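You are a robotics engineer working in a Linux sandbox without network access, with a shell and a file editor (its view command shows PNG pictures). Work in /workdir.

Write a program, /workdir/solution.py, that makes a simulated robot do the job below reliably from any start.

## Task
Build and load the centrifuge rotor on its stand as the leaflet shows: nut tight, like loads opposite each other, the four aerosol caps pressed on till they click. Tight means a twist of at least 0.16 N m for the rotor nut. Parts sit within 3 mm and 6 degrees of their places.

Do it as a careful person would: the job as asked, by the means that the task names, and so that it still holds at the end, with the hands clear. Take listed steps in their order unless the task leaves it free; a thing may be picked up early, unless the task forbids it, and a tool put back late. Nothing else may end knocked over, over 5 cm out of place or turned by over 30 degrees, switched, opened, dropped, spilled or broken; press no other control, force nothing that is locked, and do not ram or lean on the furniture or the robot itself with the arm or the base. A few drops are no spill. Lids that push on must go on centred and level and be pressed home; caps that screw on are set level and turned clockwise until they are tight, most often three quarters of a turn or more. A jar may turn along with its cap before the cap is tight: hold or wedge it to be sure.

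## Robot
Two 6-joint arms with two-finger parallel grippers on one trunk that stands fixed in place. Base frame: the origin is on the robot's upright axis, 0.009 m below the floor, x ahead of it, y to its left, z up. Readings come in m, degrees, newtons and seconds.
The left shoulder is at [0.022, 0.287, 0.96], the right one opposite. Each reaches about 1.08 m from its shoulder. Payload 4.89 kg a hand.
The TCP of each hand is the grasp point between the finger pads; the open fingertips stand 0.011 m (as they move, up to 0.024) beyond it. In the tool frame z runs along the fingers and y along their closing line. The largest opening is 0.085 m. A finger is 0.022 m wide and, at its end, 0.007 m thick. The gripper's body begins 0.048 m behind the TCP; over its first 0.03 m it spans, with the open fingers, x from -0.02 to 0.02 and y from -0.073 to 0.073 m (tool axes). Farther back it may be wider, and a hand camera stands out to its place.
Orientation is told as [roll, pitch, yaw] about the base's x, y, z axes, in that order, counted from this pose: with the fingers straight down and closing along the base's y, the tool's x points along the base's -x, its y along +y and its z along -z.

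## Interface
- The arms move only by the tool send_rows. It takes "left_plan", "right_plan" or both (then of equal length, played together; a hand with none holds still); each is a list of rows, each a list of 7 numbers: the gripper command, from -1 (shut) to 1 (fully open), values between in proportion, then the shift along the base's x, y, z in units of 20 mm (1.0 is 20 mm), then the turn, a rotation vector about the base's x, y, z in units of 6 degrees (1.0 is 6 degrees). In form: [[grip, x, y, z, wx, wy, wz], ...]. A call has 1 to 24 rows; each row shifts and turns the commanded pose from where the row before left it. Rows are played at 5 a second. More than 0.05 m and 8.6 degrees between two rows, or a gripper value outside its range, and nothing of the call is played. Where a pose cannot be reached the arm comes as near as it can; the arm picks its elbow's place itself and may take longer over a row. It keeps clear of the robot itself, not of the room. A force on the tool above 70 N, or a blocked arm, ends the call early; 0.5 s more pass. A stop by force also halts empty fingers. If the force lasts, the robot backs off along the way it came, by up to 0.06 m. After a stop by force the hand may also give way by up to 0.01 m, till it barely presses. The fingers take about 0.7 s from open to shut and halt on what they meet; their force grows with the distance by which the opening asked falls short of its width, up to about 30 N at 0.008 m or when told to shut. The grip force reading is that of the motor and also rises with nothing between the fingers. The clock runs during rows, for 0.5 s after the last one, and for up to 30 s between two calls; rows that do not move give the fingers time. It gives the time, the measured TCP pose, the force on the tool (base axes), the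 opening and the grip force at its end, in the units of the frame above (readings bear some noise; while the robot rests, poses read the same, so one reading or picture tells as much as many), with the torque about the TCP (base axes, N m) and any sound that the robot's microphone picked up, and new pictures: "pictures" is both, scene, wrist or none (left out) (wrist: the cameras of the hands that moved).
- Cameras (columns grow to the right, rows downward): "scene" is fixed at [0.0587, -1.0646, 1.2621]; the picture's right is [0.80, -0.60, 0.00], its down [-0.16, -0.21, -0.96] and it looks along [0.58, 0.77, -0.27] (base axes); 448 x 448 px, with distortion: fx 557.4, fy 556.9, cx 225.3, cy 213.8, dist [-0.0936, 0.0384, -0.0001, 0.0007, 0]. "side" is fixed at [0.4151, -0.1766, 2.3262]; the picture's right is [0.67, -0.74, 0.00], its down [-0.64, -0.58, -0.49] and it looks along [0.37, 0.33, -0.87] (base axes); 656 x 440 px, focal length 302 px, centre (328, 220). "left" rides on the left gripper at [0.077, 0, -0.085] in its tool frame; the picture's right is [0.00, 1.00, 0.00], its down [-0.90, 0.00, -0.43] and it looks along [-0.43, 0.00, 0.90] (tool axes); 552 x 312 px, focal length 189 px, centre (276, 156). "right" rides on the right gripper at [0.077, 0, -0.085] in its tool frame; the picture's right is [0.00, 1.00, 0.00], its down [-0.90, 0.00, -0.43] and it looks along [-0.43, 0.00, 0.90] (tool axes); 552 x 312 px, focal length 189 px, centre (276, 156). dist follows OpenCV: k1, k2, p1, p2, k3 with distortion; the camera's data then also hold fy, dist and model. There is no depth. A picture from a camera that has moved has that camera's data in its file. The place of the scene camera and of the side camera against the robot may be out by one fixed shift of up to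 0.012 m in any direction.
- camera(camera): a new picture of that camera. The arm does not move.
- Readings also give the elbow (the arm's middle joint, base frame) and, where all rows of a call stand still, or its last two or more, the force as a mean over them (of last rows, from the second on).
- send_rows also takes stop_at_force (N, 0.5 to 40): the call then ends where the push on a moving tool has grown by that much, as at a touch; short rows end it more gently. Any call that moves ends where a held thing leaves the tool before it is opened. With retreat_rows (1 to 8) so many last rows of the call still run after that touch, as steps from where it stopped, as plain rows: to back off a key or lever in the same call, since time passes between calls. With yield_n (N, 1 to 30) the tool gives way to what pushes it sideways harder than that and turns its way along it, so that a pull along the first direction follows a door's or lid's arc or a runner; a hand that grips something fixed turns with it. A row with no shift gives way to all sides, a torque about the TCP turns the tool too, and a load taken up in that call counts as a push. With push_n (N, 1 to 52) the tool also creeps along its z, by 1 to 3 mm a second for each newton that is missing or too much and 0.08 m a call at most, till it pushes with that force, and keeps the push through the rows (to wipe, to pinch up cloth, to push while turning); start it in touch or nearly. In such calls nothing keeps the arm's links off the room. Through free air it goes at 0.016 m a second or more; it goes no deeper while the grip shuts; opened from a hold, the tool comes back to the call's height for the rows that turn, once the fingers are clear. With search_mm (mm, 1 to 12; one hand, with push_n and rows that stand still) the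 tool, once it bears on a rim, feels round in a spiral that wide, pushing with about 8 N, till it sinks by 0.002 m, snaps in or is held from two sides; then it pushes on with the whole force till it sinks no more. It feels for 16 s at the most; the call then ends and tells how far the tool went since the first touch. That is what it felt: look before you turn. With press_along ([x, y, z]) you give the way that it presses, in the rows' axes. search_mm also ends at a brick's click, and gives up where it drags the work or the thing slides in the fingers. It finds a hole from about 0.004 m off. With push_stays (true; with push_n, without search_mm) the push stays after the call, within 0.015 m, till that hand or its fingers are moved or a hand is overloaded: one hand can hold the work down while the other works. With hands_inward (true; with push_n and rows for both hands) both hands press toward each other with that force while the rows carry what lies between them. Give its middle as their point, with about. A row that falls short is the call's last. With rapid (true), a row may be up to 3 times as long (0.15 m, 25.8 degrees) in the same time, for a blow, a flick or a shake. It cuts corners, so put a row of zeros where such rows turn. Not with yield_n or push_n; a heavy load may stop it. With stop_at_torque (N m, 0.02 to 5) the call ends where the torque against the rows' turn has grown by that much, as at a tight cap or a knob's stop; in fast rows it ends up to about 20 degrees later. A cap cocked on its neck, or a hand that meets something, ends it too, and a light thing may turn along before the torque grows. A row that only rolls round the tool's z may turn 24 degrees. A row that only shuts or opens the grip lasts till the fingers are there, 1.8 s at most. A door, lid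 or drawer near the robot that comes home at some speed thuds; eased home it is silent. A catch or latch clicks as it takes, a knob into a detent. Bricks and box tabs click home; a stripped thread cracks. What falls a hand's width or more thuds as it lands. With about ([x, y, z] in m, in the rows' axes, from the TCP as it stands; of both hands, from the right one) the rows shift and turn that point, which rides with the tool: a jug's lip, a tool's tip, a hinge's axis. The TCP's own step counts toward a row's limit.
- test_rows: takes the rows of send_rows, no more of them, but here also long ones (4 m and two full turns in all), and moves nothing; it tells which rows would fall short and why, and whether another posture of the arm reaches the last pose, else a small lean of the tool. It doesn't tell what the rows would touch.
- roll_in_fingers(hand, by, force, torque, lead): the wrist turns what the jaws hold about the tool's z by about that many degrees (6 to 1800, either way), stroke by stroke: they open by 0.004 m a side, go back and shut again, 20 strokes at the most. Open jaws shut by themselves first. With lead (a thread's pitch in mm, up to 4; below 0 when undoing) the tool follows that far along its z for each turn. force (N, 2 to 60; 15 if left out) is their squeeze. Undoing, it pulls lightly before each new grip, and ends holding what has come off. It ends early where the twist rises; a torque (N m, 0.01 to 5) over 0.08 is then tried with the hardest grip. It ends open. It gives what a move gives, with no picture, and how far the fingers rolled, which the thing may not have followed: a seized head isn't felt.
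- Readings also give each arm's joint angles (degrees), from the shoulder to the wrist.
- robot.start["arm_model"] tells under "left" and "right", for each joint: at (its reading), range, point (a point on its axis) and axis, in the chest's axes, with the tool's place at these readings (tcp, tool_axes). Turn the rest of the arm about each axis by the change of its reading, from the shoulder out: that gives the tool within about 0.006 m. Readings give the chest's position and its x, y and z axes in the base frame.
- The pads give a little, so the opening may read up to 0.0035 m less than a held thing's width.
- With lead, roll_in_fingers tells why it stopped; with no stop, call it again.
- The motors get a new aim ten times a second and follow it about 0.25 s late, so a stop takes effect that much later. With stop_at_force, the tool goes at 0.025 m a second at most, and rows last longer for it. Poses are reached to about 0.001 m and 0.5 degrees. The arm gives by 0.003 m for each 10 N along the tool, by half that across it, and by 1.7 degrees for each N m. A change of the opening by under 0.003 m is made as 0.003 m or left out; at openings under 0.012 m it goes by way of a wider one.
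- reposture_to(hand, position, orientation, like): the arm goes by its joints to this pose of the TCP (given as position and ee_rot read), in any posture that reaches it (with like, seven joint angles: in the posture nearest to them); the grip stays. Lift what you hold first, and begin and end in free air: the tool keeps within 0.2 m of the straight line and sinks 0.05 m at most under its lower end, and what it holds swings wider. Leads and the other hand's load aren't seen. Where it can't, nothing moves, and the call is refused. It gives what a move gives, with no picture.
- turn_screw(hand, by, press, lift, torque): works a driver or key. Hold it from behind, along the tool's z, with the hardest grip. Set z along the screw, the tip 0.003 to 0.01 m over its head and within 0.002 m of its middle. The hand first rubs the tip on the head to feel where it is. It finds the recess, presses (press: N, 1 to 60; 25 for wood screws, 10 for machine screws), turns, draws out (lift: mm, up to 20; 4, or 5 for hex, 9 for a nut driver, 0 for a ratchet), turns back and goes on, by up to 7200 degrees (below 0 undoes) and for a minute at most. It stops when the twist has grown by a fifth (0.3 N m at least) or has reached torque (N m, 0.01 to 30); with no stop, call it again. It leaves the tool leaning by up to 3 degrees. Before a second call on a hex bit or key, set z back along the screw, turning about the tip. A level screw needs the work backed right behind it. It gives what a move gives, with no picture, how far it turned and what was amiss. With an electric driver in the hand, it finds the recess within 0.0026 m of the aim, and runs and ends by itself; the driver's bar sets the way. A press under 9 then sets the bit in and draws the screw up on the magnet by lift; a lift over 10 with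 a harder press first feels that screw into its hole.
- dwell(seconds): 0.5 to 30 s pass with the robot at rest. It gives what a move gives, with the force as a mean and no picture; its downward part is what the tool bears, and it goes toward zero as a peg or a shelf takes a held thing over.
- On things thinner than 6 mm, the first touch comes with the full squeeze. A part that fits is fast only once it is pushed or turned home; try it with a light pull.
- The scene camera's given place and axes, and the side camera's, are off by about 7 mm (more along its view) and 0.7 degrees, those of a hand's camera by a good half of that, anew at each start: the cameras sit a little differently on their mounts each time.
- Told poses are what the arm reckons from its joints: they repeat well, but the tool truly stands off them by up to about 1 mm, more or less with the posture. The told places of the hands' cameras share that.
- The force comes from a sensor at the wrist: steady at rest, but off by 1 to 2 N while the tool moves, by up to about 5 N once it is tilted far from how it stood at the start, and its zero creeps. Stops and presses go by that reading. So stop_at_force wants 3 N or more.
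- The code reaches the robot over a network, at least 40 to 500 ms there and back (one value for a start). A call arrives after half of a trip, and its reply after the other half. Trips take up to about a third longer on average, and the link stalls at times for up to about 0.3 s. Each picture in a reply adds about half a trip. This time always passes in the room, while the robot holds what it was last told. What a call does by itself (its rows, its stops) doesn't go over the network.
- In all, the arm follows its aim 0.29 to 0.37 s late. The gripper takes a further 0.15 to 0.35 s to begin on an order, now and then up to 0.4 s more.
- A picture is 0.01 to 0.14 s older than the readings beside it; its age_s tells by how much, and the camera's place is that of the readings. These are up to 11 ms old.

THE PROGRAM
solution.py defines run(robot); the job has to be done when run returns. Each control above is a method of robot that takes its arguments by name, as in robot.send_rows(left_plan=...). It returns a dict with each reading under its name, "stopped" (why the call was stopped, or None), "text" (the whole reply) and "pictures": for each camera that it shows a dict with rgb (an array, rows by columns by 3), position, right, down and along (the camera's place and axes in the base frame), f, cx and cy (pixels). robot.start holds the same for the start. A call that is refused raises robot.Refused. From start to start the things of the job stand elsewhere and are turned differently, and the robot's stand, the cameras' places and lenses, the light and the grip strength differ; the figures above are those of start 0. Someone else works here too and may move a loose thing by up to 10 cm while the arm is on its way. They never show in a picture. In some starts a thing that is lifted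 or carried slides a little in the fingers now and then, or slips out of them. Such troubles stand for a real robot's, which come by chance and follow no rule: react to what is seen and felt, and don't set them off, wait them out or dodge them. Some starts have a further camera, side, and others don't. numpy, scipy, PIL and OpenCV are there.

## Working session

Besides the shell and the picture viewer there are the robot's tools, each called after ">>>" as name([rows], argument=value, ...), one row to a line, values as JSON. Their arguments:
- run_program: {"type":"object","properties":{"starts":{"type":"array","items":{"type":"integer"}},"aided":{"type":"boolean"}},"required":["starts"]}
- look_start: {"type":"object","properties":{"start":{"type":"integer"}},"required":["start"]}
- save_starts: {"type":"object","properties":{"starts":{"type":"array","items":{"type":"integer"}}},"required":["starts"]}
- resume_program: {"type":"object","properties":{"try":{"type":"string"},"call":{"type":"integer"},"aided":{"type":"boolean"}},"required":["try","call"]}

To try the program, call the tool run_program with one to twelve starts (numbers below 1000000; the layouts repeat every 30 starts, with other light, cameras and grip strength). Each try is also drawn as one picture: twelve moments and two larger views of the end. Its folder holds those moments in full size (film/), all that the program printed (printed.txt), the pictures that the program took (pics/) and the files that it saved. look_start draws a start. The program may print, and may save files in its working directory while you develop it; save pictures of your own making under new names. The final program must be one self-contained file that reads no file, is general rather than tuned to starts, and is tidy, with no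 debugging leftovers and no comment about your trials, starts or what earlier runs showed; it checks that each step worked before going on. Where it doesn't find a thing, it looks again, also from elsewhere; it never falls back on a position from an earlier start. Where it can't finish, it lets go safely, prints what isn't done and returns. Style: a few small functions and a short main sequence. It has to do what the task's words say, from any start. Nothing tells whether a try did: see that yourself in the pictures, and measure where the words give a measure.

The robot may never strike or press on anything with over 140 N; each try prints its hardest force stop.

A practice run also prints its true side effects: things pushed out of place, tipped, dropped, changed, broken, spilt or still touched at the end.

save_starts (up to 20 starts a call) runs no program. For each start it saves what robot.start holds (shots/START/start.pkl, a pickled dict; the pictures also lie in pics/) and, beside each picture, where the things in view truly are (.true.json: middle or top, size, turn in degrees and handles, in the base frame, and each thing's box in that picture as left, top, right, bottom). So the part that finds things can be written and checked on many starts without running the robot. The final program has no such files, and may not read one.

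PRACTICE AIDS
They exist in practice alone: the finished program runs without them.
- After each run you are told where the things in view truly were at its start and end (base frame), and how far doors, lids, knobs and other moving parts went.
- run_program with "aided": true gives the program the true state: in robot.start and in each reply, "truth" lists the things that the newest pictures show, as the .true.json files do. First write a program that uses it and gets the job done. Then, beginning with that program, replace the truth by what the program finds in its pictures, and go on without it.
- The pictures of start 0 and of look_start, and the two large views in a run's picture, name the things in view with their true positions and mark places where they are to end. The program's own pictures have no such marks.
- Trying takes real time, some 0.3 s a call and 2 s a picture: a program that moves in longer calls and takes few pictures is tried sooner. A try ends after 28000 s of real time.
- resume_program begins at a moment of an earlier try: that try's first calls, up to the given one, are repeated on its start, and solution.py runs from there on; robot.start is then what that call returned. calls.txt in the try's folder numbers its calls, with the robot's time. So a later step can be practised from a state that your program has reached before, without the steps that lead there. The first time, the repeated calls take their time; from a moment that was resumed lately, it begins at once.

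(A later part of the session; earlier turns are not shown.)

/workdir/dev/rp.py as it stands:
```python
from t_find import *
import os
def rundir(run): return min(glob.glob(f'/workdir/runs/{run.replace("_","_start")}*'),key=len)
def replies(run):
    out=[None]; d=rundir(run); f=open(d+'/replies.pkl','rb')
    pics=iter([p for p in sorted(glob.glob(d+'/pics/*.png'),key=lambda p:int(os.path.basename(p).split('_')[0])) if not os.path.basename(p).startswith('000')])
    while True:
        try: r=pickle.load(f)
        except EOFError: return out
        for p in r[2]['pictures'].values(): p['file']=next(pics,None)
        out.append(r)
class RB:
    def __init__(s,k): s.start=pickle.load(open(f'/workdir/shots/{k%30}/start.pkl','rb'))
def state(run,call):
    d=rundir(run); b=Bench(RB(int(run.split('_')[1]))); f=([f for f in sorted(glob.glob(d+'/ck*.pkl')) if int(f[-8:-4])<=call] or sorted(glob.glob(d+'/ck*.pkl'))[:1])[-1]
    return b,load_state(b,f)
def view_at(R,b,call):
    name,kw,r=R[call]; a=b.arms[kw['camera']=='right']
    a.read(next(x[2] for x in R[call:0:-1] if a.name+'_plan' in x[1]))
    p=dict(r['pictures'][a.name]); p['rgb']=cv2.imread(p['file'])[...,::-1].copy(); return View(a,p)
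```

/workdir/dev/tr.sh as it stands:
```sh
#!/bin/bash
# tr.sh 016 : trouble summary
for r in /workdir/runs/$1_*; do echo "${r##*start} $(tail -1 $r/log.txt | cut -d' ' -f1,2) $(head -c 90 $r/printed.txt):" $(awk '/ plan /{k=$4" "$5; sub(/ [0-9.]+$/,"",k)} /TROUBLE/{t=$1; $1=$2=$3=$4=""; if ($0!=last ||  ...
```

>>> run_program(starts=[47,48,50,51,52,53,54,55,56,57,58,66])

```text
start 47: the program ran to its end; ended at 1125 s after 508 calls; force stops 0; side effects: none; picture: runs/016_start47/film.png
truly, at the start (base frame, m): rotor stand middle [0.831, 0.021, 0.792], turned -83.0 degrees; rotor cross middle [0.911, -0.27, 0.76], turned -81.0 degrees; rotor bucket middle [0.954, 0.189, 0.774], turned -73.0 degrees; yellow tube adapter middle [1.004, 0.027, 0.779], turned -79.0 degrees; short yellow sample tube middle [0.72, -0.188, 0.783], turned -83.0 degrees; short yellow sample tube middle [0.724, -0.226, 0.783], turned -83.0 degrees; rotor bucket middle [0.885, 0.251, 0.774], turned -88.0 degrees; red tube adapter middle [0.698, 0.16, 0.779], turned -113.0 degrees; long red sample tube middle [0.729, -0.264, 0.796], turned -83.0 degrees; rotor bucket middle [0.771, 0.286, 0.774], turned 77.0 degrees; yellow tube adapter middle [0.715, 0.395, 0.779], turned 106.0 degrees; short yellow sample tube middle [0.733, -0.302, 0.783], turned -83.0 degrees; short yellow sample tube middle [0.738, -0.339, 0.783], turned -83.0 degrees; rotor bucket middle [0.988, 0.326, 0.774], turned 75.0 degrees; red tube adapter middle [0.676, 0.318, 0.779], turned -44.0 degrees; long red sample tube middle [0.742, -0.377, 0.796], turned -83.0 degrees
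truly, at the end (base frame, m): rotor stand middle [0.83, 0.021, 0.792], turned -83.0 degrees; rotor cross middle [0.83, 0.021, 0.81], turned -83.0 degrees; rotor bucket middle [0.823, 0.093, 0.788], turned -83.0 degrees; yellow tube adapter middle [0.822, 0.094, 0.797], turned -83.0 degrees; short yellow sample tube middle [0.833, 0.095, 0.829], turned -62.0 degrees; short yellow sample tube middle [0.827, -0.052, 0.829], turned -18.0 degrees; rotor bucket middle [0.839, -0.05, 0.788], turned -83.0 degrees; red tube adapter middle [0.759, 0.013, 0.797], turned -173.0 degrees; long red sample tube middle [0.9, 0.03, 0.823], turned -61.0 degrees; rotor bucket middle [0.902, 0.03, 0.788], turned 7.0 degrees; yellow tube adapter middle [0.839, -0.05, 0.797], turned 97.0 degrees; short yellow sample tube middle [0.85, -0.049, 0.829], turned -2.0 degrees; short yellow sample tube middle [0.81, 0.091, 0.829], turned -2.0 degrees; rotor bucket middle [0.758, 0.013, 0.788], turned 7.0 degrees; red tube adapter middle [0.901, 0.03, 0.797], turned 7.0 degrees; long red sample tube middle [0.76, 0.013, 0.823], turned -57.0 degrees
Done.

start 48: the program ran to its end; ended at 1073 s after 456 calls; force stops 0; side effects: none; picture: runs/016_start48/film.png
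truly, at the start (base frame, m): rotor stand middle [0.832, 0.133, 0.791], turned -159.0 degrees; rotor cross middle [0.872, -0.121, 0.759], turned -89.0 degrees; rotor bucket middle [0.84, 0.373, 0.773], turned -158.0 degrees; yellow tube adapter middle [0.628, 0.231, 0.778], turned -19.0 degrees; short yellow sample tube middle [0.682, -0.053, 0.782], turned -87.0 degrees; short yellow sample tube middle [0.684, -0.091, 0.782], turned -87.0 degrees; rotor bucket middle [0.979, 0.494, 0.773], turned -175.0 degrees; red tube adapter middle [0.92, 0.326, 0.778], turned -73.0 degrees; long red sample tube middle [0.686, -0.129, 0.795], turned -87.0 degrees; rotor bucket middle [0.829, 0.472, 0.773], turned -104.0 degrees; yellow tube adapter middle [0.955, 0.409, 0.778], turned 114.0 degrees; short yellow sample tube middle [0.688, -0.167, 0.782], turned -87.0 degrees; short yellow sample tube middle [0.69, -0.205, 0.782], turned -87.0 degrees; rotor bucket middle [0.854, 0.556, 0.773], turned 178.0 degrees; red tube adapter middle [0.601, 0.515, 0.778], turned -73.0 degrees; long red sample tube middle [0.692, -0.242, 0.795], turned -87.0 degrees
truly, at the end (base frame, m): rotor stand middle [0.832, 0.133, 0.791], turned -159.0 degrees; rotor cross middle [0.832, 0.133, 0.809], turned -71.0 degrees; rotor bucket middle [0.9, 0.156, 0.787], turned -161.0 degrees; yellow tube adapter middle [0.854, 0.065, 0.796], turned -71.0 degrees; short yellow sample tube middle [0.797, 0.195, 0.828], turned -5.0 degrees; short yellow sample tube middle [0.865, 0.069, 0.828], turned -69.0 degrees; rotor bucket middle [0.765, 0.11, 0.787], turned -161.0 degrees; red tube adapter middle [0.765, 0.11, 0.796], turned -161.0 degrees; long red sample tube middle [0.901, 0.157, 0.822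], turned -57.0 degrees; rotor bucket middle [0.808, 0.202, 0.787], turned 109.0 degrees; yellow tube adapter middle [0.808, 0.201, 0.796], turned 109.0 degrees; short yellow sample tube middle [0.842, 0.061, 0.828], turned -8.0 degrees; short yellow sample tube middle [0.819, 0.204, 0.828], turned -26.0 degrees; rotor bucket middle [0.855, 0.065, 0.787], turned 109.0 degrees; red tube adapter middle [0.9, 0.156, 0.796], turned -161.0 degrees; long red sample tube middle [0.765, 0.109, 0.822], turned -72.0 degrees
Done.

start 50: the program ran to its end; ended at 1146 s after 473 calls; force stops 0; side effects: none; picture: runs/016_start50/film.png
truly, at the start (base frame, m): rotor stand middle [0.887, -0.088, 0.786], turned -4.0 degrees; rotor cross middle [0.897, -0.345, 0.754], turned -5.0 degrees; rotor bucket middle [0.827, 0.197, 0.768], turned -1.0 degrees; yellow tube adapter middle [0.973, 0.086, 0.772], turned 171.0 degrees; short yellow sample tube middle [0.734, -0.218, 0.777], turned -86.0 degrees; short yellow sample tube middle [0.737, -0.256, 0.777], turned -86.0 degrees; rotor bucket middle [0.799, 0.278, 0.768], turned -76.0 degrees; red tube adapter middle [0.688, 0.086, 0.772], turned 49.0 degrees; long red sample tube middle [0.74, -0.294, 0.79], turned -86.0 degrees; rotor bucket middle [0.779, 0.073, 0.768], turned 111.0 degrees; yellow tube adapter middle [1.049, 0.408, 0.772], turned -65.0 degrees; short yellow sample tube middle [0.743, -0.332, 0.777], turned -86.0 degrees; short yellow sample tube middle [0.745, -0.37, 0.777], turned -86.0 degrees; rotor bucket middle [0.899, 0.302, 0.768], turned 145.0 degrees; red tube adapter middle [0.88, 0.116, 0.772], turned -173.0 degrees; long red sample tube middle [0.748, -0.408, 0.79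], turned -86.0 degrees
truly, at the end (base frame, m): rotor stand middle [0.887, -0.088, 0.786], turned -4.0 degrees; rotor cross middle [0.887, -0.088, 0.804], turned -4.0 degrees; rotor bucket middle [0.881, -0.159, 0.782], turned 86.0 degrees; yellow tube adapter middle [0.88, -0.159, 0.791], turned 86.0 degrees; short yellow sample tube middle [0.891, -0.16, 0.823], turned -78.0 degrees; short yellow sample tube middle [0.878, -0.015, 0.823], turned -151.0 degrees; rotor bucket middle [0.891, -0.016, 0.782], turned -94.0 degrees; red tube adapter middle [0.957, -0.094, 0.791], turned -4.0 degrees; long red sample tube middle [0.957, -0.095, 0.817], turned -73.0 degrees; rotor bucket middle [0.958, -0.094, 0.782], turned -4.0 degrees; yellow tube adapter middle [0.89, -0.017, 0.791], turned -94.0 degrees; short yellow sample tube middle [0.901, -0.018, 0.823], turned 2.0 degrees; short yellow sample tube middle [0.868, -0.158, 0.823], turned -16.0 degrees; rotor bucket middle [0.814, -0.084, 0.782], turned 176.0 degrees; red tube adapter middle [0.814, -0.084, 0.791], turned 176.0 degrees; long red sample tube middle [0.814, -0.084, 0.817], turned -52.0 degrees
Done.

start 51: the program ran to its end; ended at 1140 s after 502 calls; force stops 0; side effects: none; picture: runs/016_start51/film.png
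truly, at the start (base frame, m): rotor stand middle [0.901, 0.096, 0.787], turned -88.0 degrees; rotor cross middle [0.945, -0.168, 0.755], turned -158.0 degrees; rotor bucket middle [0.719, 0.126, 0.769], turned -151.0 degrees; yellow tube adapter middle [0.68, 0.371, 0.774], turned 62.0 degrees; short yellow sample tube middle [0.756, -0.077, 0.778], turned -87.0 degrees; short yellow sample tube middle [0.757, -0.115, 0.778], turned -87.0 degrees; rotor bucket middle [0.954, 0.277, 0.769], turned -26.0 degrees; red tube adapter middle [0.667, 0.217, 0.774], turned -127.0 degrees; long red sample tube middle [0.759, -0.153, 0.791], turned -87.0 degrees; rotor bucket middle [0.927, 0.385, 0.769], turned -95.0 degrees; yellow tube adapter middle [1.046, 0.31, 0.774], turned -12.0 degrees; short yellow sample tube middle [0.761, -0.191, 0.778], turned -87.0 degrees; short yellow sample tube middle [0.763, -0.229, 0.778], turned -87.0 degrees; rotor bucket middle [0.981, 0.485, 0.769], turned -43.0 degrees; red tube adapter middle [0.832, 0.521, 0.774], turned -14.0 degrees; long red sample tube middle [0.765, -0.267, 0.791], turned -87.0 degrees
truly, at the end (base frame, m): rotor stand middle [0.901, 0.096, 0.787], turned -88.0 degrees; rotor cross middle [0.901, 0.096, 0.805], turned -176.0 degrees; rotor bucket middle [0.895, 0.168, 0.783], turned -86.0 degrees; yellow tube adapter middle [0.905, 0.024, 0.793], turned 94.0 degrees; short yellow sample tube middle [0.916, 0.024, 0.824], turned -51.0 degrees; short yellow sample tube middle [0.893, 0.021, 0.824], turned -52.0 degrees; rotor bucket middle [0.973, 0.102, 0.783], turned 4.0 degrees; red tube adapter middle [0.828, 0.091, 0.793], turned -176.0 degrees; long red sample tube middle [0.97, 0.103, 0.819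], turned -49.0 degrees; rotor bucket middle [0.905, 0.025, 0.783], turned -86.0 degrees; yellow tube adapter middle [0.894, 0.168, 0.793], turned -86.0 degrees; short yellow sample tube middle [0.905, 0.171, 0.824], turned -39.0 degrees; short yellow sample tube middle [0.882, 0.169, 0.824], turned -25.0 degrees; rotor bucket middle [0.829, 0.091, 0.783], turned 4.0 degrees; red tube adapter middle [0.972, 0.103, 0.793], turned 4.0 degrees; long red sample tube middle [0.827, 0.091, 0.819], turned -54.0 degrees
Done.

start 52: the program ran to its end; ended at 1273 s after 513 calls; force stops 0; side effects: none; picture: runs/016_start52/film.png
truly, at the start (base frame, m): rotor stand middle [0.856, 0.113, 0.8], turned -81.0 degrees; rotor cross middle [0.908, -0.149, 0.768], turned 180.0 degrees; rotor bucket middle [0.918, 0.28, 0.782], turned -86.0 degrees; yellow tube adapter middle [0.684, 0.208, 0.786], turned -173.0 degrees; short yellow sample tube middle [0.732, -0.108, 0.791], turned -84.0 degrees; short yellow sample tube middle [0.737, -0.146, 0.791], turned -84.0 degrees; rotor bucket middle [0.911, 0.357, 0.782], turned 9.0 degrees; red tube adapter middle [0.673, 0.483, 0.786], turned -175.0 degrees; long red sample tube middle [0.741, -0.184, 0.803], turned -84.0 degrees; rotor bucket middle [0.738, 0.408, 0.782], turned -132.0 degrees; yellow tube adapter middle [0.635, 0.315, 0.786], turned 115.0 degrees; short yellow sample tube middle [0.745, -0.221, 0.791], turned -84.0 degrees; short yellow sample tube middle [0.749, -0.259, 0.791], turned -84.0 degrees; rotor bucket middle [0.951, 0.502, 0.782], turned -125.0 degrees; red tube adapter middle [0.828, 0.386, 0.786], turned -92.0 degrees; long red sample tube middle [0.754, -0.297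, 0.803], turned -84.0 degrees
truly, at the end (base frame, m): rotor stand middle [0.856, 0.113, 0.8], turned -81.0 degrees; rotor cross middle [0.856, 0.113, 0.817], turned -172.0 degrees; rotor bucket middle [0.845, 0.185, 0.795], turned -82.0 degrees; yellow tube adapter middle [0.845, 0.185, 0.805], turned 98.0 degrees; short yellow sample tube middle [0.877, 0.042, 0.836], turned -54.0 degrees; short yellow sample tube middle [0.854, 0.038, 0.836], turned -45.0 degrees; rotor bucket middle [0.866, 0.043, 0.795], turned -82.0 degrees; red tube adapter middle [0.784, 0.102, 0.805], turned 8.0 degrees; long red sample tube middle [0.927, 0.123, 0.831], turned -54.0 degrees; rotor bucket middle [0.927, 0.123, 0.795], turned -171.0 degrees; yellow tube adapter middle [0.866, 0.042, 0.805], turned 98.0 degrees; short yellow sample tube middle [0.856, 0.185, 0.836], turned -46.0 degrees; short yellow sample tube middle [0.833, 0.182, 0.836], turned -16.0 degrees; rotor bucket middle [0.784, 0.103, 0.795], turned -172.0 degrees; red tube adapter middle [0.927, 0.123, 0.805], turned -171.0 degrees; long red sample tube middle [0.785, 0.103, 0.831], turned -57.0 degrees
Done.

start 53: the program ran to its end; ended at 1230 s after 475 calls; force stops 0; side effects: none; picture: runs/016_start53/film.png
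truly, at the start (base frame, m): rotor stand middle [0.86, -0.137, 0.793], turned -96.0 degrees; rotor cross middle [0.873, -0.384, 0.761], turned 103.0 degrees; rotor bucket middle [0.923, 0.015, 0.775], turned -115.0 degrees; yellow tube adapter middle [1.024, 0.028, 0.779], turned 51.0 degrees; short yellow sample tube middle [0.705, -0.316, 0.784], turned -96.0 degrees; short yellow sample tube middle [0.701, -0.354, 0.784], turned -96.0 degrees; rotor bucket middle [0.921, 0.096, 0.775], turned -103.0 degrees; red tube adapter middle [0.71, -0.105, 0.779], turned 10.0 degrees; long red sample tube middle [0.697, -0.392, 0.796], turned -96.0 degrees; rotor bucket middle [0.836, 0.135, 0.775], turned -98.0 degrees; yellow tube adapter middle [0.828, 0.054, 0.779], turned 17.0 degrees; short yellow sample tube middle [0.693, -0.429, 0.784], turned -96.0 degrees; short yellow sample tube middle [0.689, -0.467, 0.784], turned -96.0 degrees; rotor bucket middle [0.985, 0.244, 0.775], turned -68.0 degrees; red tube adapter middle [0.77, 0.266, 0.779], turned -174.0 degrees; long red sample tube middle [0.685, -0.505, 0.796], turned -96.0 degrees
truly, at the end (base frame, m): rotor stand middle [0.86, -0.137, 0.793], turned -96.0 degrees; rotor cross middle [0.86, -0.136, 0.81], turned 86.0 degrees; rotor bucket middle [0.856, -0.208, 0.788], turned -94.0 degrees; yellow tube adapter middle [0.856, -0.209, 0.798], turned 86.0 degrees; short yellow sample tube middle [0.852, -0.063, 0.829], turned -164.0 degrees; short yellow sample tube middle [0.867, -0.211, 0.829], turned -85.0 degrees; rotor bucket middle [0.864, -0.064, 0.788], turned -94.0 degrees; red tube adapter middle [0.932, -0.142, 0.798], turned -4.0 degrees; long red sample tube middle [0.933, -0.142,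 0.824], turned -84.0 degrees; rotor bucket middle [0.931, -0.141, 0.788], turned 176.0 degrees; yellow tube adapter middle [0.864, -0.064, 0.798], turned 86.0 degrees; short yellow sample tube middle [0.875, -0.065, 0.829], turned -12.0 degrees; short yellow sample tube middle [0.844, -0.209, 0.829], turned -8.0 degrees; rotor bucket middle [0.788, -0.13, 0.788], turned -4.0 degrees; red tube adapter middle [0.787, -0.13, 0.798], turned 176.0 degrees; long red sample tube middle [0.787, -0.13, 0.824], turned -64.0 degrees
Done.

start 54: the program ran to its end; ended at 1076 s after 512 calls; force stops 0; side effects: none; picture: runs/016_start54/film.png
truly, at the start (base frame, m): rotor stand middle [0.872, -0.144, 0.8], turned -100.0 degrees; rotor cross middle [0.882, -0.478, 0.769], turned 166.0 degrees; rotor bucket middle [0.684, -0.075, 0.783], turned 13.0 degrees; yellow tube adapter middle [0.683, 0.063, 0.787], turned -170.0 degrees; short yellow sample tube middle [0.705, -0.317, 0.792], turned -97.0 degrees; short yellow sample tube middle [0.7, -0.354, 0.792], turned -97.0 degrees; rotor bucket middle [1.04, 0.228, 0.783], turned -3.0 degrees; red tube adapter middle [0.877, 0.118, 0.787], turned 88.0 degrees; long red sample tube middle [0.696, -0.392, 0.804], turned -97.0 degrees; rotor bucket middle [0.97, 0.147, 0.783], turned -103.0 degrees; yellow tube adapter middle [0.895, 0.01, 0.787], turned 49.0 degrees; short yellow sample tube middle [0.691, -0.43, 0.792], turned -97.0 degrees; short yellow sample tube middle [0.687, -0.468, 0.792], turned -97.0 degrees; rotor bucket middle [0.974, 0.001, 0.783], turned 77.0 degrees; red tube adapter middle [0.972, 0.213, 0.787], turned 53.0 degrees; long red sample tube middle [0.682, -0.505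, 0.804], turned -97.0 degrees
truly, at the end (base frame, m): rotor stand middle [0.87, -0.144, 0.8], turned -100.0 degrees; rotor cross middle [0.87, -0.144, 0.818], turned 172.0 degrees; rotor bucket middle [0.942, -0.153, 0.796], turned -8.0 degrees; yellow tube adapter middle [0.878, -0.072, 0.806], turned -98.0 degrees; short yellow sample tube middle [0.869, -0.216, 0.837], turned -91.0 degrees; short yellow sample tube middle [0.867, -0.069, 0.837], turned -166.0 degrees; rotor bucket middle [0.799, -0.134, 0.796], turned -8.0 degrees; red tube adapter middle [0.941, -0.153, 0.806], turned 172.0 degrees; long red sample tube middle [0.94, -0.154, 0.832], turned -90.0 degrees; rotor bucket middle [0.859, -0.214, 0.796], turned -98.0 degrees; yellow tube adapter middle [0.859, -0.214, 0.806], turned 82.0 degrees; short yellow sample tube middle [0.889, -0.073, 0.837], turned 0.0 degrees; short yellow sample tube middle [0.847, -0.212, 0.837], turned -16.0 degrees; rotor bucket middle [0.879, -0.073, 0.796], turned 82.0 degrees; red tube adapter middle [0.798, -0.134, 0.806], turned -8.0 degrees; long red sample tube middle [0.797, -0.134, 0.832], turned -63.0 degrees
Done.

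start 55: the program ran to its end; ended at 1178 s after 484 calls; force stops 0; side effects: none; picture: runs/016_start55/film.png
truly, at the start (base frame, m): rotor stand middle [0.834, -0.002, 0.791], turned -91.0 degrees; rotor cross middle [0.873, -0.268, 0.759], turned -25.0 degrees; rotor bucket middle [0.97, 0.152, 0.773], turned -104.0 degrees; yellow tube adapter middle [0.979, -0.033, 0.778], turned -5.0 degrees; short yellow sample tube middle [0.714, -0.2, 0.782], turned -91.0 degrees; short yellow sample tube middle [0.713, -0.238, 0.782], turned -91.0 degrees; rotor bucket middle [0.928, 0.238, 0.773], turned -90.0 degrees; red tube adapter middle [0.876, 0.157, 0.778], turned -153.0 degrees; long red sample tube middle [0.712, -0.276, 0.795], turned -91.0 degrees; rotor bucket middle [1.011, 0.338, 0.773], turned 29.0 degrees; yellow tube adapter middle [0.903, 0.3, 0.778], turned 83.0 degrees; short yellow sample tube middle [0.712, -0.314, 0.782], turned -91.0 degrees; short yellow sample tube middle [0.711, -0.352, 0.782], turned -91.0 degrees; rotor bucket middle [0.822, 0.341, 0.773], turned -5.0 degrees; red tube adapter middle [0.689, 0.208, 0.778], turned -94.0 degrees; long red sample tube middle [0.711, -0.39, 0.795], turned -91.0 degrees
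truly, at the end (base frame, m): rotor stand middle [0.834, -0.002, 0.791], turned -91.0 degrees; rotor cross middle [0.834, -0.002, 0.809], turned -1.0 degrees; rotor bucket middle [0.832, -0.073, 0.787], turned -91.0 degrees; yellow tube adapter middle [0.832, -0.073, 0.797], turned 88.0 degrees; short yellow sample tube middle [0.846, 0.07, 0.828], turned -47.0 degrees; short yellow sample tube middle [0.824, 0.07, 0.828], turned -93.0 degrees; rotor bucket middle [0.835, 0.07, 0.787], turned -91.0 degrees; red tube adapter middle [0.905, -0.002, 0.797], turned 179.0 degrees; long red sample tube middle [0.905, -0.003, 0.823], turned -82.0 degrees; rotor bucket middle [0.762, 0.001, 0.787], turned -1.0 degrees; yellow tube adapter middle [0.836, 0.069, 0.797], turned 88.0 degrees; short yellow sample tube middle [0.842, -0.075, 0.828], turned -17.0 degrees; short yellow sample tube middle [0.819, -0.074, 0.828], turned -16.0 degrees; rotor bucket middle [0.905, -0.003, 0.787], turned -1.0 degrees; red tube adapter middle [0.761, 0.001, 0.797], turned -1.0 degrees; long red sample tube middle [0.759, 0.001, 0.823], turned -68.0 degrees
Done.

start 56: the program ran to its end; ended at 1061 s after 476 calls; force stops 0; side effects: none; picture: runs/016_start56/film.png
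truly, at the start (base frame, m): rotor stand middle [0.822, 0.069, 0.803], turned -76.0 degrees; rotor cross middle [0.885, -0.206, 0.771], turned -84.0 degrees; rotor bucket middle [0.798, 0.246, 0.785], turned -88.0 degrees; yellow tube adapter middle [0.891, 0.243, 0.79], turned -179.0 degrees; short yellow sample tube middle [0.685, -0.109, 0.794], turned -85.0 degrees; short yellow sample tube middle [0.688, -0.147, 0.794], turned -85.0 degrees; rotor bucket middle [0.86, 0.369, 0.785], turned -95.0 degrees; red tube adapter middle [0.907, 0.449, 0.79], turned 5.0 degrees; long red sample tube middle [0.691, -0.185, 0.807], turned -85.0 degrees; rotor bucket middle [0.591, 0.452, 0.785], turned -156.0 degrees; yellow tube adapter middle [0.707, 0.245, 0.79], turned 119.0 degrees; short yellow sample tube middle [0.694, -0.223, 0.794], turned -85.0 degrees; short yellow sample tube middle [0.697, -0.261, 0.794], turned -85.0 degrees; rotor bucket middle [0.777, 0.458, 0.785], turned -86.0 degrees; red tube adapter middle [0.952, 0.36, 0.79], turned 177.0 degrees; long red sample tube middle [0.7, -0.299, 0.807], turned -85.0 degrees
truly, at the end (base frame, m): rotor stand middle [0.822, 0.069, 0.803], turned -76.0 degrees; rotor cross middle [0.822, 0.069, 0.821], turned -75.0 degrees; rotor bucket middle [0.841, -0.001, 0.799], turned -75.0 degrees; yellow tube adapter middle [0.804, 0.138, 0.808], turned 104.0 degrees; short yellow sample tube middle [0.851, 0.004, 0.84], turned -37.0 degrees; short yellow sample tube middle [0.829, -0.003, 0.84], turned -86.0 degrees; rotor bucket middle [0.752, 0.05, 0.799], turned -166.0 degrees; red tube adapter middle [0.891, 0.088, 0.808], turned 14.0 degrees; long red sample tube middle [0.89, 0.088, 0.834], turned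 -38.0 degrees; rotor bucket middle [0.892, 0.088, 0.799], turned -166.0 degrees; yellow tube adapter middle [0.841, 0.0, 0.808], turned 104.0 degrees; short yellow sample tube middle [0.815, 0.14, 0.84], turned -43.0 degrees; short yellow sample tube middle [0.792, 0.133, 0.84], turned -11.0 degrees; rotor bucket middle [0.804, 0.138, 0.799], turned -76.0 degrees; red tube adapter middle [0.752, 0.05, 0.808], turned -165.0 degrees; long red sample tube middle [0.754, 0.05, 0.834], turned -60.0 degrees
Done.

start 57: the program ran to its end; ended at 947 s after 455 calls; force stops 0; side effects: none; picture: runs/016_start57/film.png
truly, at the start (base frame, m): rotor stand middle [0.848, -0.012, 0.787], turned -86.0 degrees; rotor cross middle [0.914, -0.302, 0.755], turned 131.0 degrees; rotor bucket middle [0.987, 0.228, 0.769], turned -166.0 degrees; yellow tube adapter middle [0.99, 0.076, 0.774], turned -78.0 degrees; short yellow sample tube middle [0.727, -0.216, 0.778], turned -86.0 degrees; short yellow sample tube middle [0.729, -0.254, 0.778], turned -86.0 degrees; rotor bucket middle [0.895, 0.185, 0.769], turned -101.0 degrees; red tube adapter middle [0.793, 0.197, 0.774], turned -39.0 degrees; long red sample tube middle [0.732, -0.292, 0.791], turned -86.0 degrees; rotor bucket middle [0.792, 0.287, 0.769], turned -9.0 degrees; yellow tube adapter middle [0.719, 0.174, 0.774], turned 175.0 degrees; short yellow sample tube middle [0.734, -0.33, 0.778], turned -86.0 degrees; short yellow sample tube middle [0.737, -0.368, 0.778], turned -86.0 degrees; rotor bucket middle [1.062, 0.375, 0.769], turned -71.0 degrees; red tube adapter middle [0.677, 0.296, 0.774], turned 115.0 degrees; long red sample tube middle [0.74, -0.406, 0.791], turned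 -86.0 degrees
truly, at the end (base frame, m): rotor stand middle [0.848, -0.012, 0.787], turned -86.0 degrees; rotor cross middle [0.848, -0.012, 0.805], turned -174.0 degrees; rotor bucket middle [0.854, -0.084, 0.783], turned 96.0 degrees; yellow tube adapter middle [0.854, -0.083, 0.793], turned -84.0 degrees; short yellow sample tube middle [0.85, 0.061, 0.824], turned -39.0 degrees; short yellow sample tube middle [0.827, 0.059, 0.824], turned -79.0 degrees; rotor bucket middle [0.84, 0.06, 0.783], turned -84.0 degrees; red tube adapter middle [0.919, -0.005, 0.793], turned 6.0 degrees; long red sample tube middle [0.918, -0.006, 0.819], turned -70.0 degrees; rotor bucket middle [0.92, -0.004, 0.783], turned 6.0 degrees; yellow tube adapter middle [0.839, 0.06, 0.793], turned 96.0 degrees; short yellow sample tube middle [0.865, -0.083, 0.824], turned -5.0 degrees; short yellow sample tube middle [0.842, -0.084, 0.824], turned -6.0 degrees; rotor bucket middle [0.776, -0.019, 0.783], turned -174.0 degrees; red tube adapter middle [0.777, -0.019, 0.793], turned -174.0 degrees; long red sample tube middle [0.777, -0.018, 0.819], turned -62.0 degrees
Done.

start 58: the program ran to its end; ended at 990 s after 448 calls; force stops 0; side effects: none; picture: runs/016_start58/film.png
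truly, at the start (base frame, m): rotor stand middle [0.828, -0.032, 0.793], turned -90.0 degrees; rotor cross middle [0.871, -0.292, 0.761], turned -138.0 degrees; rotor bucket middle [0.645, -0.008, 0.775], turned 162.0 degrees; yellow tube adapter middle [0.992, 0.088, 0.78], turned 5.0 degrees; short yellow sample tube middle [0.696, -0.196, 0.784], turned -89.0 degrees; short yellow sample tube middle [0.696, -0.234, 0.784], turned -89.0 degrees; rotor bucket middle [0.892, 0.214, 0.775], turned -91.0 degrees; red tube adapter middle [0.88, 0.124, 0.78], turned 120.0 degrees; long red sample tube middle [0.696, -0.272, 0.797], turned -89.0 degrees; rotor bucket middle [0.661, 0.287, 0.775], turned 165.0 degrees; yellow tube adapter middle [0.979, 0.313, 0.78], turned 30.0 degrees; short yellow sample tube middle [0.697, -0.31, 0.784], turned -89.0 degrees; short yellow sample tube middle [0.697, -0.348, 0.784], turned -89.0 degrees; rotor bucket middle [0.935, 0.402, 0.775], turned 28.0 degrees; red tube adapter middle [0.76, 0.264, 0.78], turned -71.0 degrees; long red sample tube middle [0.698, -0.386, 0.797], turned -89.0 degrees
truly, at the end (base frame, m): rotor stand middle [0.828, -0.031, 0.793], turned -90.0 degrees; rotor cross middle [0.828, -0.032, 0.811], turned -90.0 degrees; rotor bucket middle [0.901, -0.031, 0.789], turned -180.0 degrees; yellow tube adapter middle [0.829, -0.104, 0.799], turned -90.0 degrees; short yellow sample tube middle [0.84, 0.042, 0.83], turned -45.0 degrees; short yellow sample tube middle [0.817, 0.042, 0.83], turned -89.0 degrees; rotor bucket middle [0.829, -0.105, 0.789], turned -90.0 degrees; red tube adapter middle [0.9, -0.031, 0.799], turned -180.0 degrees; long red sample tube middle [0.898, -0.031, 0.825],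 turned -76.0 degrees; rotor bucket middle [0.829, 0.04, 0.789], turned 90.0 degrees; yellow tube adapter middle [0.829, 0.041, 0.799], turned -90.0 degrees; short yellow sample tube middle [0.84, -0.102, 0.83], turned -17.0 degrees; short yellow sample tube middle [0.817, -0.102, 0.83], turned -12.0 degrees; rotor bucket middle [0.755, -0.03, 0.789], turned 0.0 degrees; red tube adapter middle [0.756, -0.03, 0.799], turned 0.0 degrees; long red sample tube middle [0.757, -0.031, 0.825], turned -60.0 degrees
Done.

start 66: the program ran to its end; ended at 1308 s after 592 calls; force stops 0; side effects: none; picture: runs/016_start66/film.png
truly, at the start (base frame, m): rotor stand middle [0.956, 0.03, 0.79], turned 92.0 degrees; rotor cross middle [0.963, -0.239, 0.759], turned 94.0 degrees; rotor bucket middle [1.008, 0.201, 0.773], turned -98.0 degrees; yellow tube adapter middle [0.742, -0.026, 0.777], turned -31.0 degrees; short yellow sample tube middle [0.783, -0.143, 0.782], turned -83.0 degrees; short yellow sample tube middle [0.788, -0.181, 0.782], turned -83.0 degrees; rotor bucket middle [1.099, 0.43, 0.773], turned 11.0 degrees; red tube adapter middle [0.693, 0.327, 0.777], turned -114.0 degrees; long red sample tube middle [0.792, -0.219, 0.794], turned -83.0 degrees; rotor bucket middle [0.94, 0.304, 0.773], turned -33.0 degrees; yellow tube adapter middle [0.82, 0.459, 0.777], turned 74.0 degrees; short yellow sample tube middle [0.797, -0.256, 0.782], turned -83.0 degrees; short yellow sample tube middle [0.801, -0.294, 0.782], turned -83.0 degrees; rotor bucket middle [0.939, 0.423, 0.773], turned -110.0 degrees; red tube adapter middle [0.754, 0.136, 0.777], turned -178.0 degrees; long red sample tube middle [0.806, -0.332, 0.794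], turned -83.0 degrees
truly, at the end (base frame, m): rotor stand middle [0.956, 0.03, 0.79], turned 92.0 degrees; rotor cross middle [0.956, 0.03, 0.808], turned 93.0 degrees; rotor bucket middle [0.959, -0.042, 0.786], turned -87.0 degrees; yellow tube adapter middle [0.958, -0.041, 0.796], turned -87.0 degrees; short yellow sample tube middle [0.962, 0.103, 0.827], turned -38.0 degrees; short yellow sample tube middle [0.939, 0.102, 0.827], turned -51.0 degrees; rotor bucket middle [0.883, 0.027, 0.786], turned 3.0 degrees; red tube adapter middle [1.027, 0.034, 0.796], turned 3.0 degrees; long red sample tube middle [1.027, 0.034, 0.822], turned -66.0 degrees; rotor bucket middle [1.028, 0.034, 0.786], turned 3.0 degrees; yellow tube adapter middle [0.951, 0.101, 0.796], turned 93.0 degrees; short yellow sample tube middle [0.969, -0.039, 0.827], turned -6.0 degrees; short yellow sample tube middle [0.946, -0.041, 0.827], turned -18.0 degrees; rotor bucket middle [0.952, 0.101, 0.786], turned -87.0 degrees; red tube adapter middle [0.884, 0.028, 0.796], turned -177.0 degrees; long red sample tube middle [0.885, 0.028, 0.822], turned -65.0 degrees
Done.
```

```bash
cd /workdir/dev && ./tr.sh 016; for r in ../runs/016_*; do echo -n "${r##*start}:snap$(grep -c -i 'heard.*snap' $r/log.txt) "; done; echo; cat ../runs/016_*/log.txt | grep -o -i 'heard.*' | sed -E 's/[0-9.]+ s//g' | sort | uniq -c | sort -rn | head -12; grep -h " twist " ../runs/016_*/log.txt | grep True | cut -d' ' -f4-7 | paste -sd'|'
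```

```text
47 1124s cpu45 Done.: 166s [nut] SLIP; 968s [cap] there is no clear way for the arm;
48 1072s cpu47 Done.: 637s [yellow tube] SLIP;
50 1146s cpu41 Done.:
51 1140s cpu49 Done.:
52 1272s cpu58 Done.: 155s [nut] SLIP; 587s [red adapter] SLIP; 622s [red adapter] moved;
53 1230s cpu48 Done.:
54 1076s cpu52 Done.: 741s [cap] moved;
55 1178s cpu61 Done.: 970s [cap] SLIP;
56 1061s cpu45 Done.: 777s [cap] moved;
57 947s cpu43 Done.: 512s [red tube] moved;
58 990s cpu42 Done.:
66 1308s cpu47 Done.: 696s [red adapter] the red adapter doesn't go in;
47:snap4 48:snap4 50:snap4 51:snap4 52:snap4 53:snap4 54:snap4 55:snap4 56:snap4 57:snap4 58:snap4 66:snap4 
     48 heard: snap
      3 heard: thud
True 232 2.78e-05 0.3|True 1.5 2.26e-05 0.31|True 168 8.33e-05 0.14|True 13.5 3.65e-05 0.31|True 176 5.56e-05 0.19|True 6 3.47e-05 0.18|True 56 8.33e-05 0.16|True 9 5.21e-05 0.14|True 224 5.56e-05 0.17|True 7.5 2.95e-05 0.22|True 224 5.56e-05 0.18|True 6 3.47e-05 0.22|True 224 5.56e-05 0.16|True 4.5 3.99e-05 0.1|True 224 5.56e-05 0.2|True 4.5 3.99e-05 0.06|True 224 5.56e-05 0.15|True 7.5 2.95e-05 0.25|True 168 8.33e-05 0.17|True 9 5.21e-05 0.29|True 176 5.56e-05 0.14|True 12 1.39e-05 0.3|True 32 5.56e-05 0.25|True 4.5 3.99e-05 0.06
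```

View /workdir/runs/016_start66/film.png

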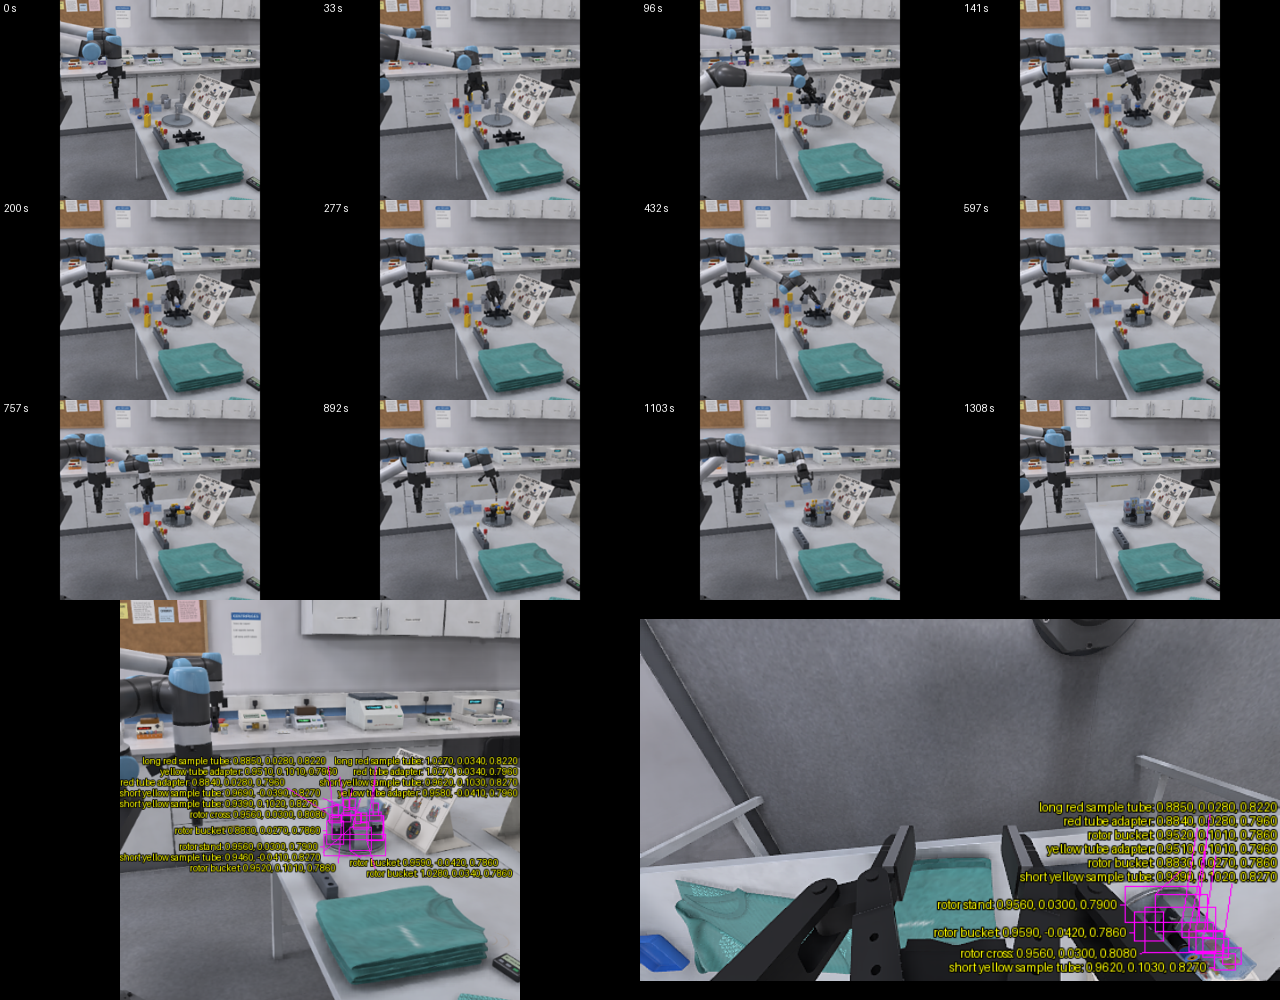

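```bash
cd /workdir/dev && for s in 66 55 47; do grep -E -B4 -A1 " twist True" ../runs/016_start$s/log.txt | cut -d' ' -f1,3- | sed -E 's/ +/ /g; s/, /,/g' | cut -c1-260; echo; done; python3 - <<'E'
from rp import *
R=replies('016_66')
for r in R[1:]:
    if 'torque' in (r[2].get('stopped') or ''): print(r[2]['stopped']); print([l for l in r[2]['text'].split('\n') if not l.startswith(('left','right','chest'))])
E
```

```text
373s #168 l1 [953.5 34.8 863.3] [0.0,-30.2,-70.2] F [0.1,-0.1,0.0] M [0.0,0.03,-0.05] o 0.0449 0.1 
377s #169 l12 [949.8 27.8 862.9] [-0.5,-30.0,18.2] F [1.0,-0.3,0.0] M [0.05,0.17,0.08] o 0.0449 0.1 
379s #170 l1 [949.7 27.5 863. ] [-0.5,-30.1,18.1] F [1.1,-1.5,-0.1] M [0.0,0.07,0.02] o 0.034 30.8 
380s #171 l11 {'stop_at_torque': 0.12} [950. 31.4 863.1] [-0.2,-30.0,-15.5] F [-0.2,-2.8,0.2] M [0.06,0.06,-0.23] o 0.034 30.1 STOP row 6 (left hand): the torque grew by the amount asked
380s twist True 32 5.56e-05 0.25 [-0.2 -2.8 0.2]
382s #172 l1 [950. 31.4 863.1] [-0.1,-30.0,-14.5] F [0.1,0.7,0.3] M [-0.1,0.09,-0.03] o 0.0449 0 
384s #173 l5 [949.5 27.8 862.9] [-0.3,-29.9,17.9] F [0.0,0.3,0.7] M [-0.06,0.08,0.01] o 0.0449 0 
385s #174 l1 [949.5 27.5 863.1] [-0.3,-29.9,17.9] F [0.9,-2.5,0.2] M [-0.04,0.11,0.03] o 0.034 30.6 
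388s #175 l24 {'stop_at_torque': 0.25} [949.4 28. 863.1] [-0.2,-29.9,13.7] F [0.3,-1.1,1.2] M [-0.07,0.12,-0.03] o 0.034 31 STOP row 4 (left hand): the torque grew by the amount asked
388s twist True 4.5 3.99e-05 0.06 [ 300. -1100. 1200.]
389s #176 l1 [949.3 27.9 863. ] [-0.2,-29.9,13.7] F [0.3,0.3,0.7] M [-0.05,0.14,0.02] o 0.0449 0 

327s #107 l17 [834.1 -1.9 863.1] [0.1,-0.2,135.2] F [-0.1,0.1,-0.2] M [-0.03,0.0,0.0] o 0.0448 0.2 
330s #108 l1 [834. -2.1 863.3] [0.2,-0.1,135.1] F [-0.3,-0.5,0.3] M [-0.07,0.05,0.01] o 0.0327 34.5 
336s #109 l24 {'stop_at_torque': 0.12} [833.5 -1.3 862.6] [-0.3,0.2,-57.1] F [-3.8,2.0,0.9] M [-0.2,0.04,0.03] o 0.0327 33.2 
338s #110 l16 {'stop_at_torque': 0.12} [833.7 -1.2 862.5] [-0.3,0.0,-92.8] F [-1.2,0.5,0.0] M [0.01,-0.04,-0.19] o 0.0327 33.9 STOP row 7 (left hand): the torque grew by the amount asked
338s twist True 224 5.56e-05 0.2 [-1200. 500. 0.]
340s #111 l1 [833.7 -1.2 862.5] [-0.3,0.0,-91.8] F [-0.3,0.3,-0.3] M [-0.06,-0.02,0.01] o 0.0441 0 
346s #112 l24 [834.2 -2.2 861.4] [0.2,0.2,95.1] F [-0.4,0.0,-0.3] M [-0.03,-0.03,0.01] o 0.0441 0 
348s #113 l5 [834.3 -2.2 861.5] [0.2,0.2,134.9] F [-0.8,0.3,-0.6] M [-0.06,-0.11,0.01] o 0.0441 0 
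350s #114 l1 [834.2 -2.3 861.7] [0.2,0.2,134.8] F [-0.9,-0.2,-0.4] M [-0.04,-0.07,0.0] o 0.0338 33.9 
352s #115 l24 {'stop_at_torque': 0.25} [834.1 -2.3 861.6] [0.1,0.2,130.6] F [0.2,0.2,-0.2] M [-0.09,-0.03,-0.06] o 0.0338 33.9 STOP row 4 (left hand): the torque grew by the amount asked
352s twist True 4.5 3.99e-05 0.06 [ 200. 200. -200.]
354s #116 l1 [834.1 -2.3 861.7] [0.1,0.2,130.6] F [-0.5,0.1,-0.2] M [-0.03,-0.07,0.0] o 0.0448 0.1 

387s #139 l17 [829.5 20. 863.3] [0.0,0.1,135.6] F [-0.2,0.0,1.7] M [-0.01,-0.01,0.0] o 0.044 0.1 
389s #140 l1 [829.6 20.4 863.3] [0.0,0.1,135.6] F [1.2,1.7,1.6] M [-0.07,0.0,0.01] o 0.0337 35.5 
394s #141 l24 {'stop_at_torque': 0.12} [829.6 20.2 862.9] [0.0,0.3,-56.3] F [0.9,-0.7,1.1] M [0.11,0.12,0.04] o 0.0337 35.9 
396s #142 l16 {'stop_at_torque': 0.12} [829.6 20.1 862.8] [0.0,0.3,-92.9] F [0.1,-0.1,1.7] M [0.04,0.03,-0.29] o 0.0328 35.2 STOP row 7 (left hand): the torque grew by the amount asked
396s twist True 232 2.78e-05 0.3 [ 100. -100. 1700.]
398s #143 l1 [829.6 20.1 862.9] [0.0,0.3,-91.7] F [0.1,-0.2,1.0] M [0.03,0.03,-0.01] o 0.044 0 
404s #144 l24 [829.4 19.8 861.6] [0.1,-0.2,87.4] F [-0.3,0.5,1.1] M [-0.07,-0.03,-0.01] o 0.044 0.1 
406s #145 l6 [829.6 20.3 861.6] [-0.2,0.2,135.6] F [-1.0,1.0,1.6] M [-0.14,-0.12,-0.01] o 0.044 0 
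407s #146 l1 [829.5 20.3 861.6] [-0.1,0.1,135.5] F [-0.3,0.9,1.6] M [-0.11,-0.05,0.0] o 0.0341 35.7 
408s #147 l24 {'stop_at_torque': 0.25} [829.5 20.3 861.6] [-0.1,0.1,134.1] F [-0.4,0.9,0.2] M [-0.08,-0.07,-0.31] o 0.0341 36.2 STOP row 3 (left hand): the torque grew by the amount asked
408s twist True 1.5 2.26e-05 0.31 [-400. 900. 200.]
410s #148 l1 [829.5 20.3 861.6] [-0.1,0.1,134.8] F [-0.4,0.6,0.3] M [-0.07,-0.03,0.0] o 0.0449 0.1 

stopped in row 6 (left hand): the torque grew by the amount asked; the commanded pose is now the measured one
['time: 380.5', 'stopped in row 6 (left hand): the torque grew by the amount asked; the commanded pose is now the measured one']
stopped in row 4 (left hand): the torque grew by the amount asked; the commanded pose is now the measured one
['time: 387.5', 'stopped in row 4 (left hand): the torque grew by the amount asked; the commanded pose is now the measured one']
```

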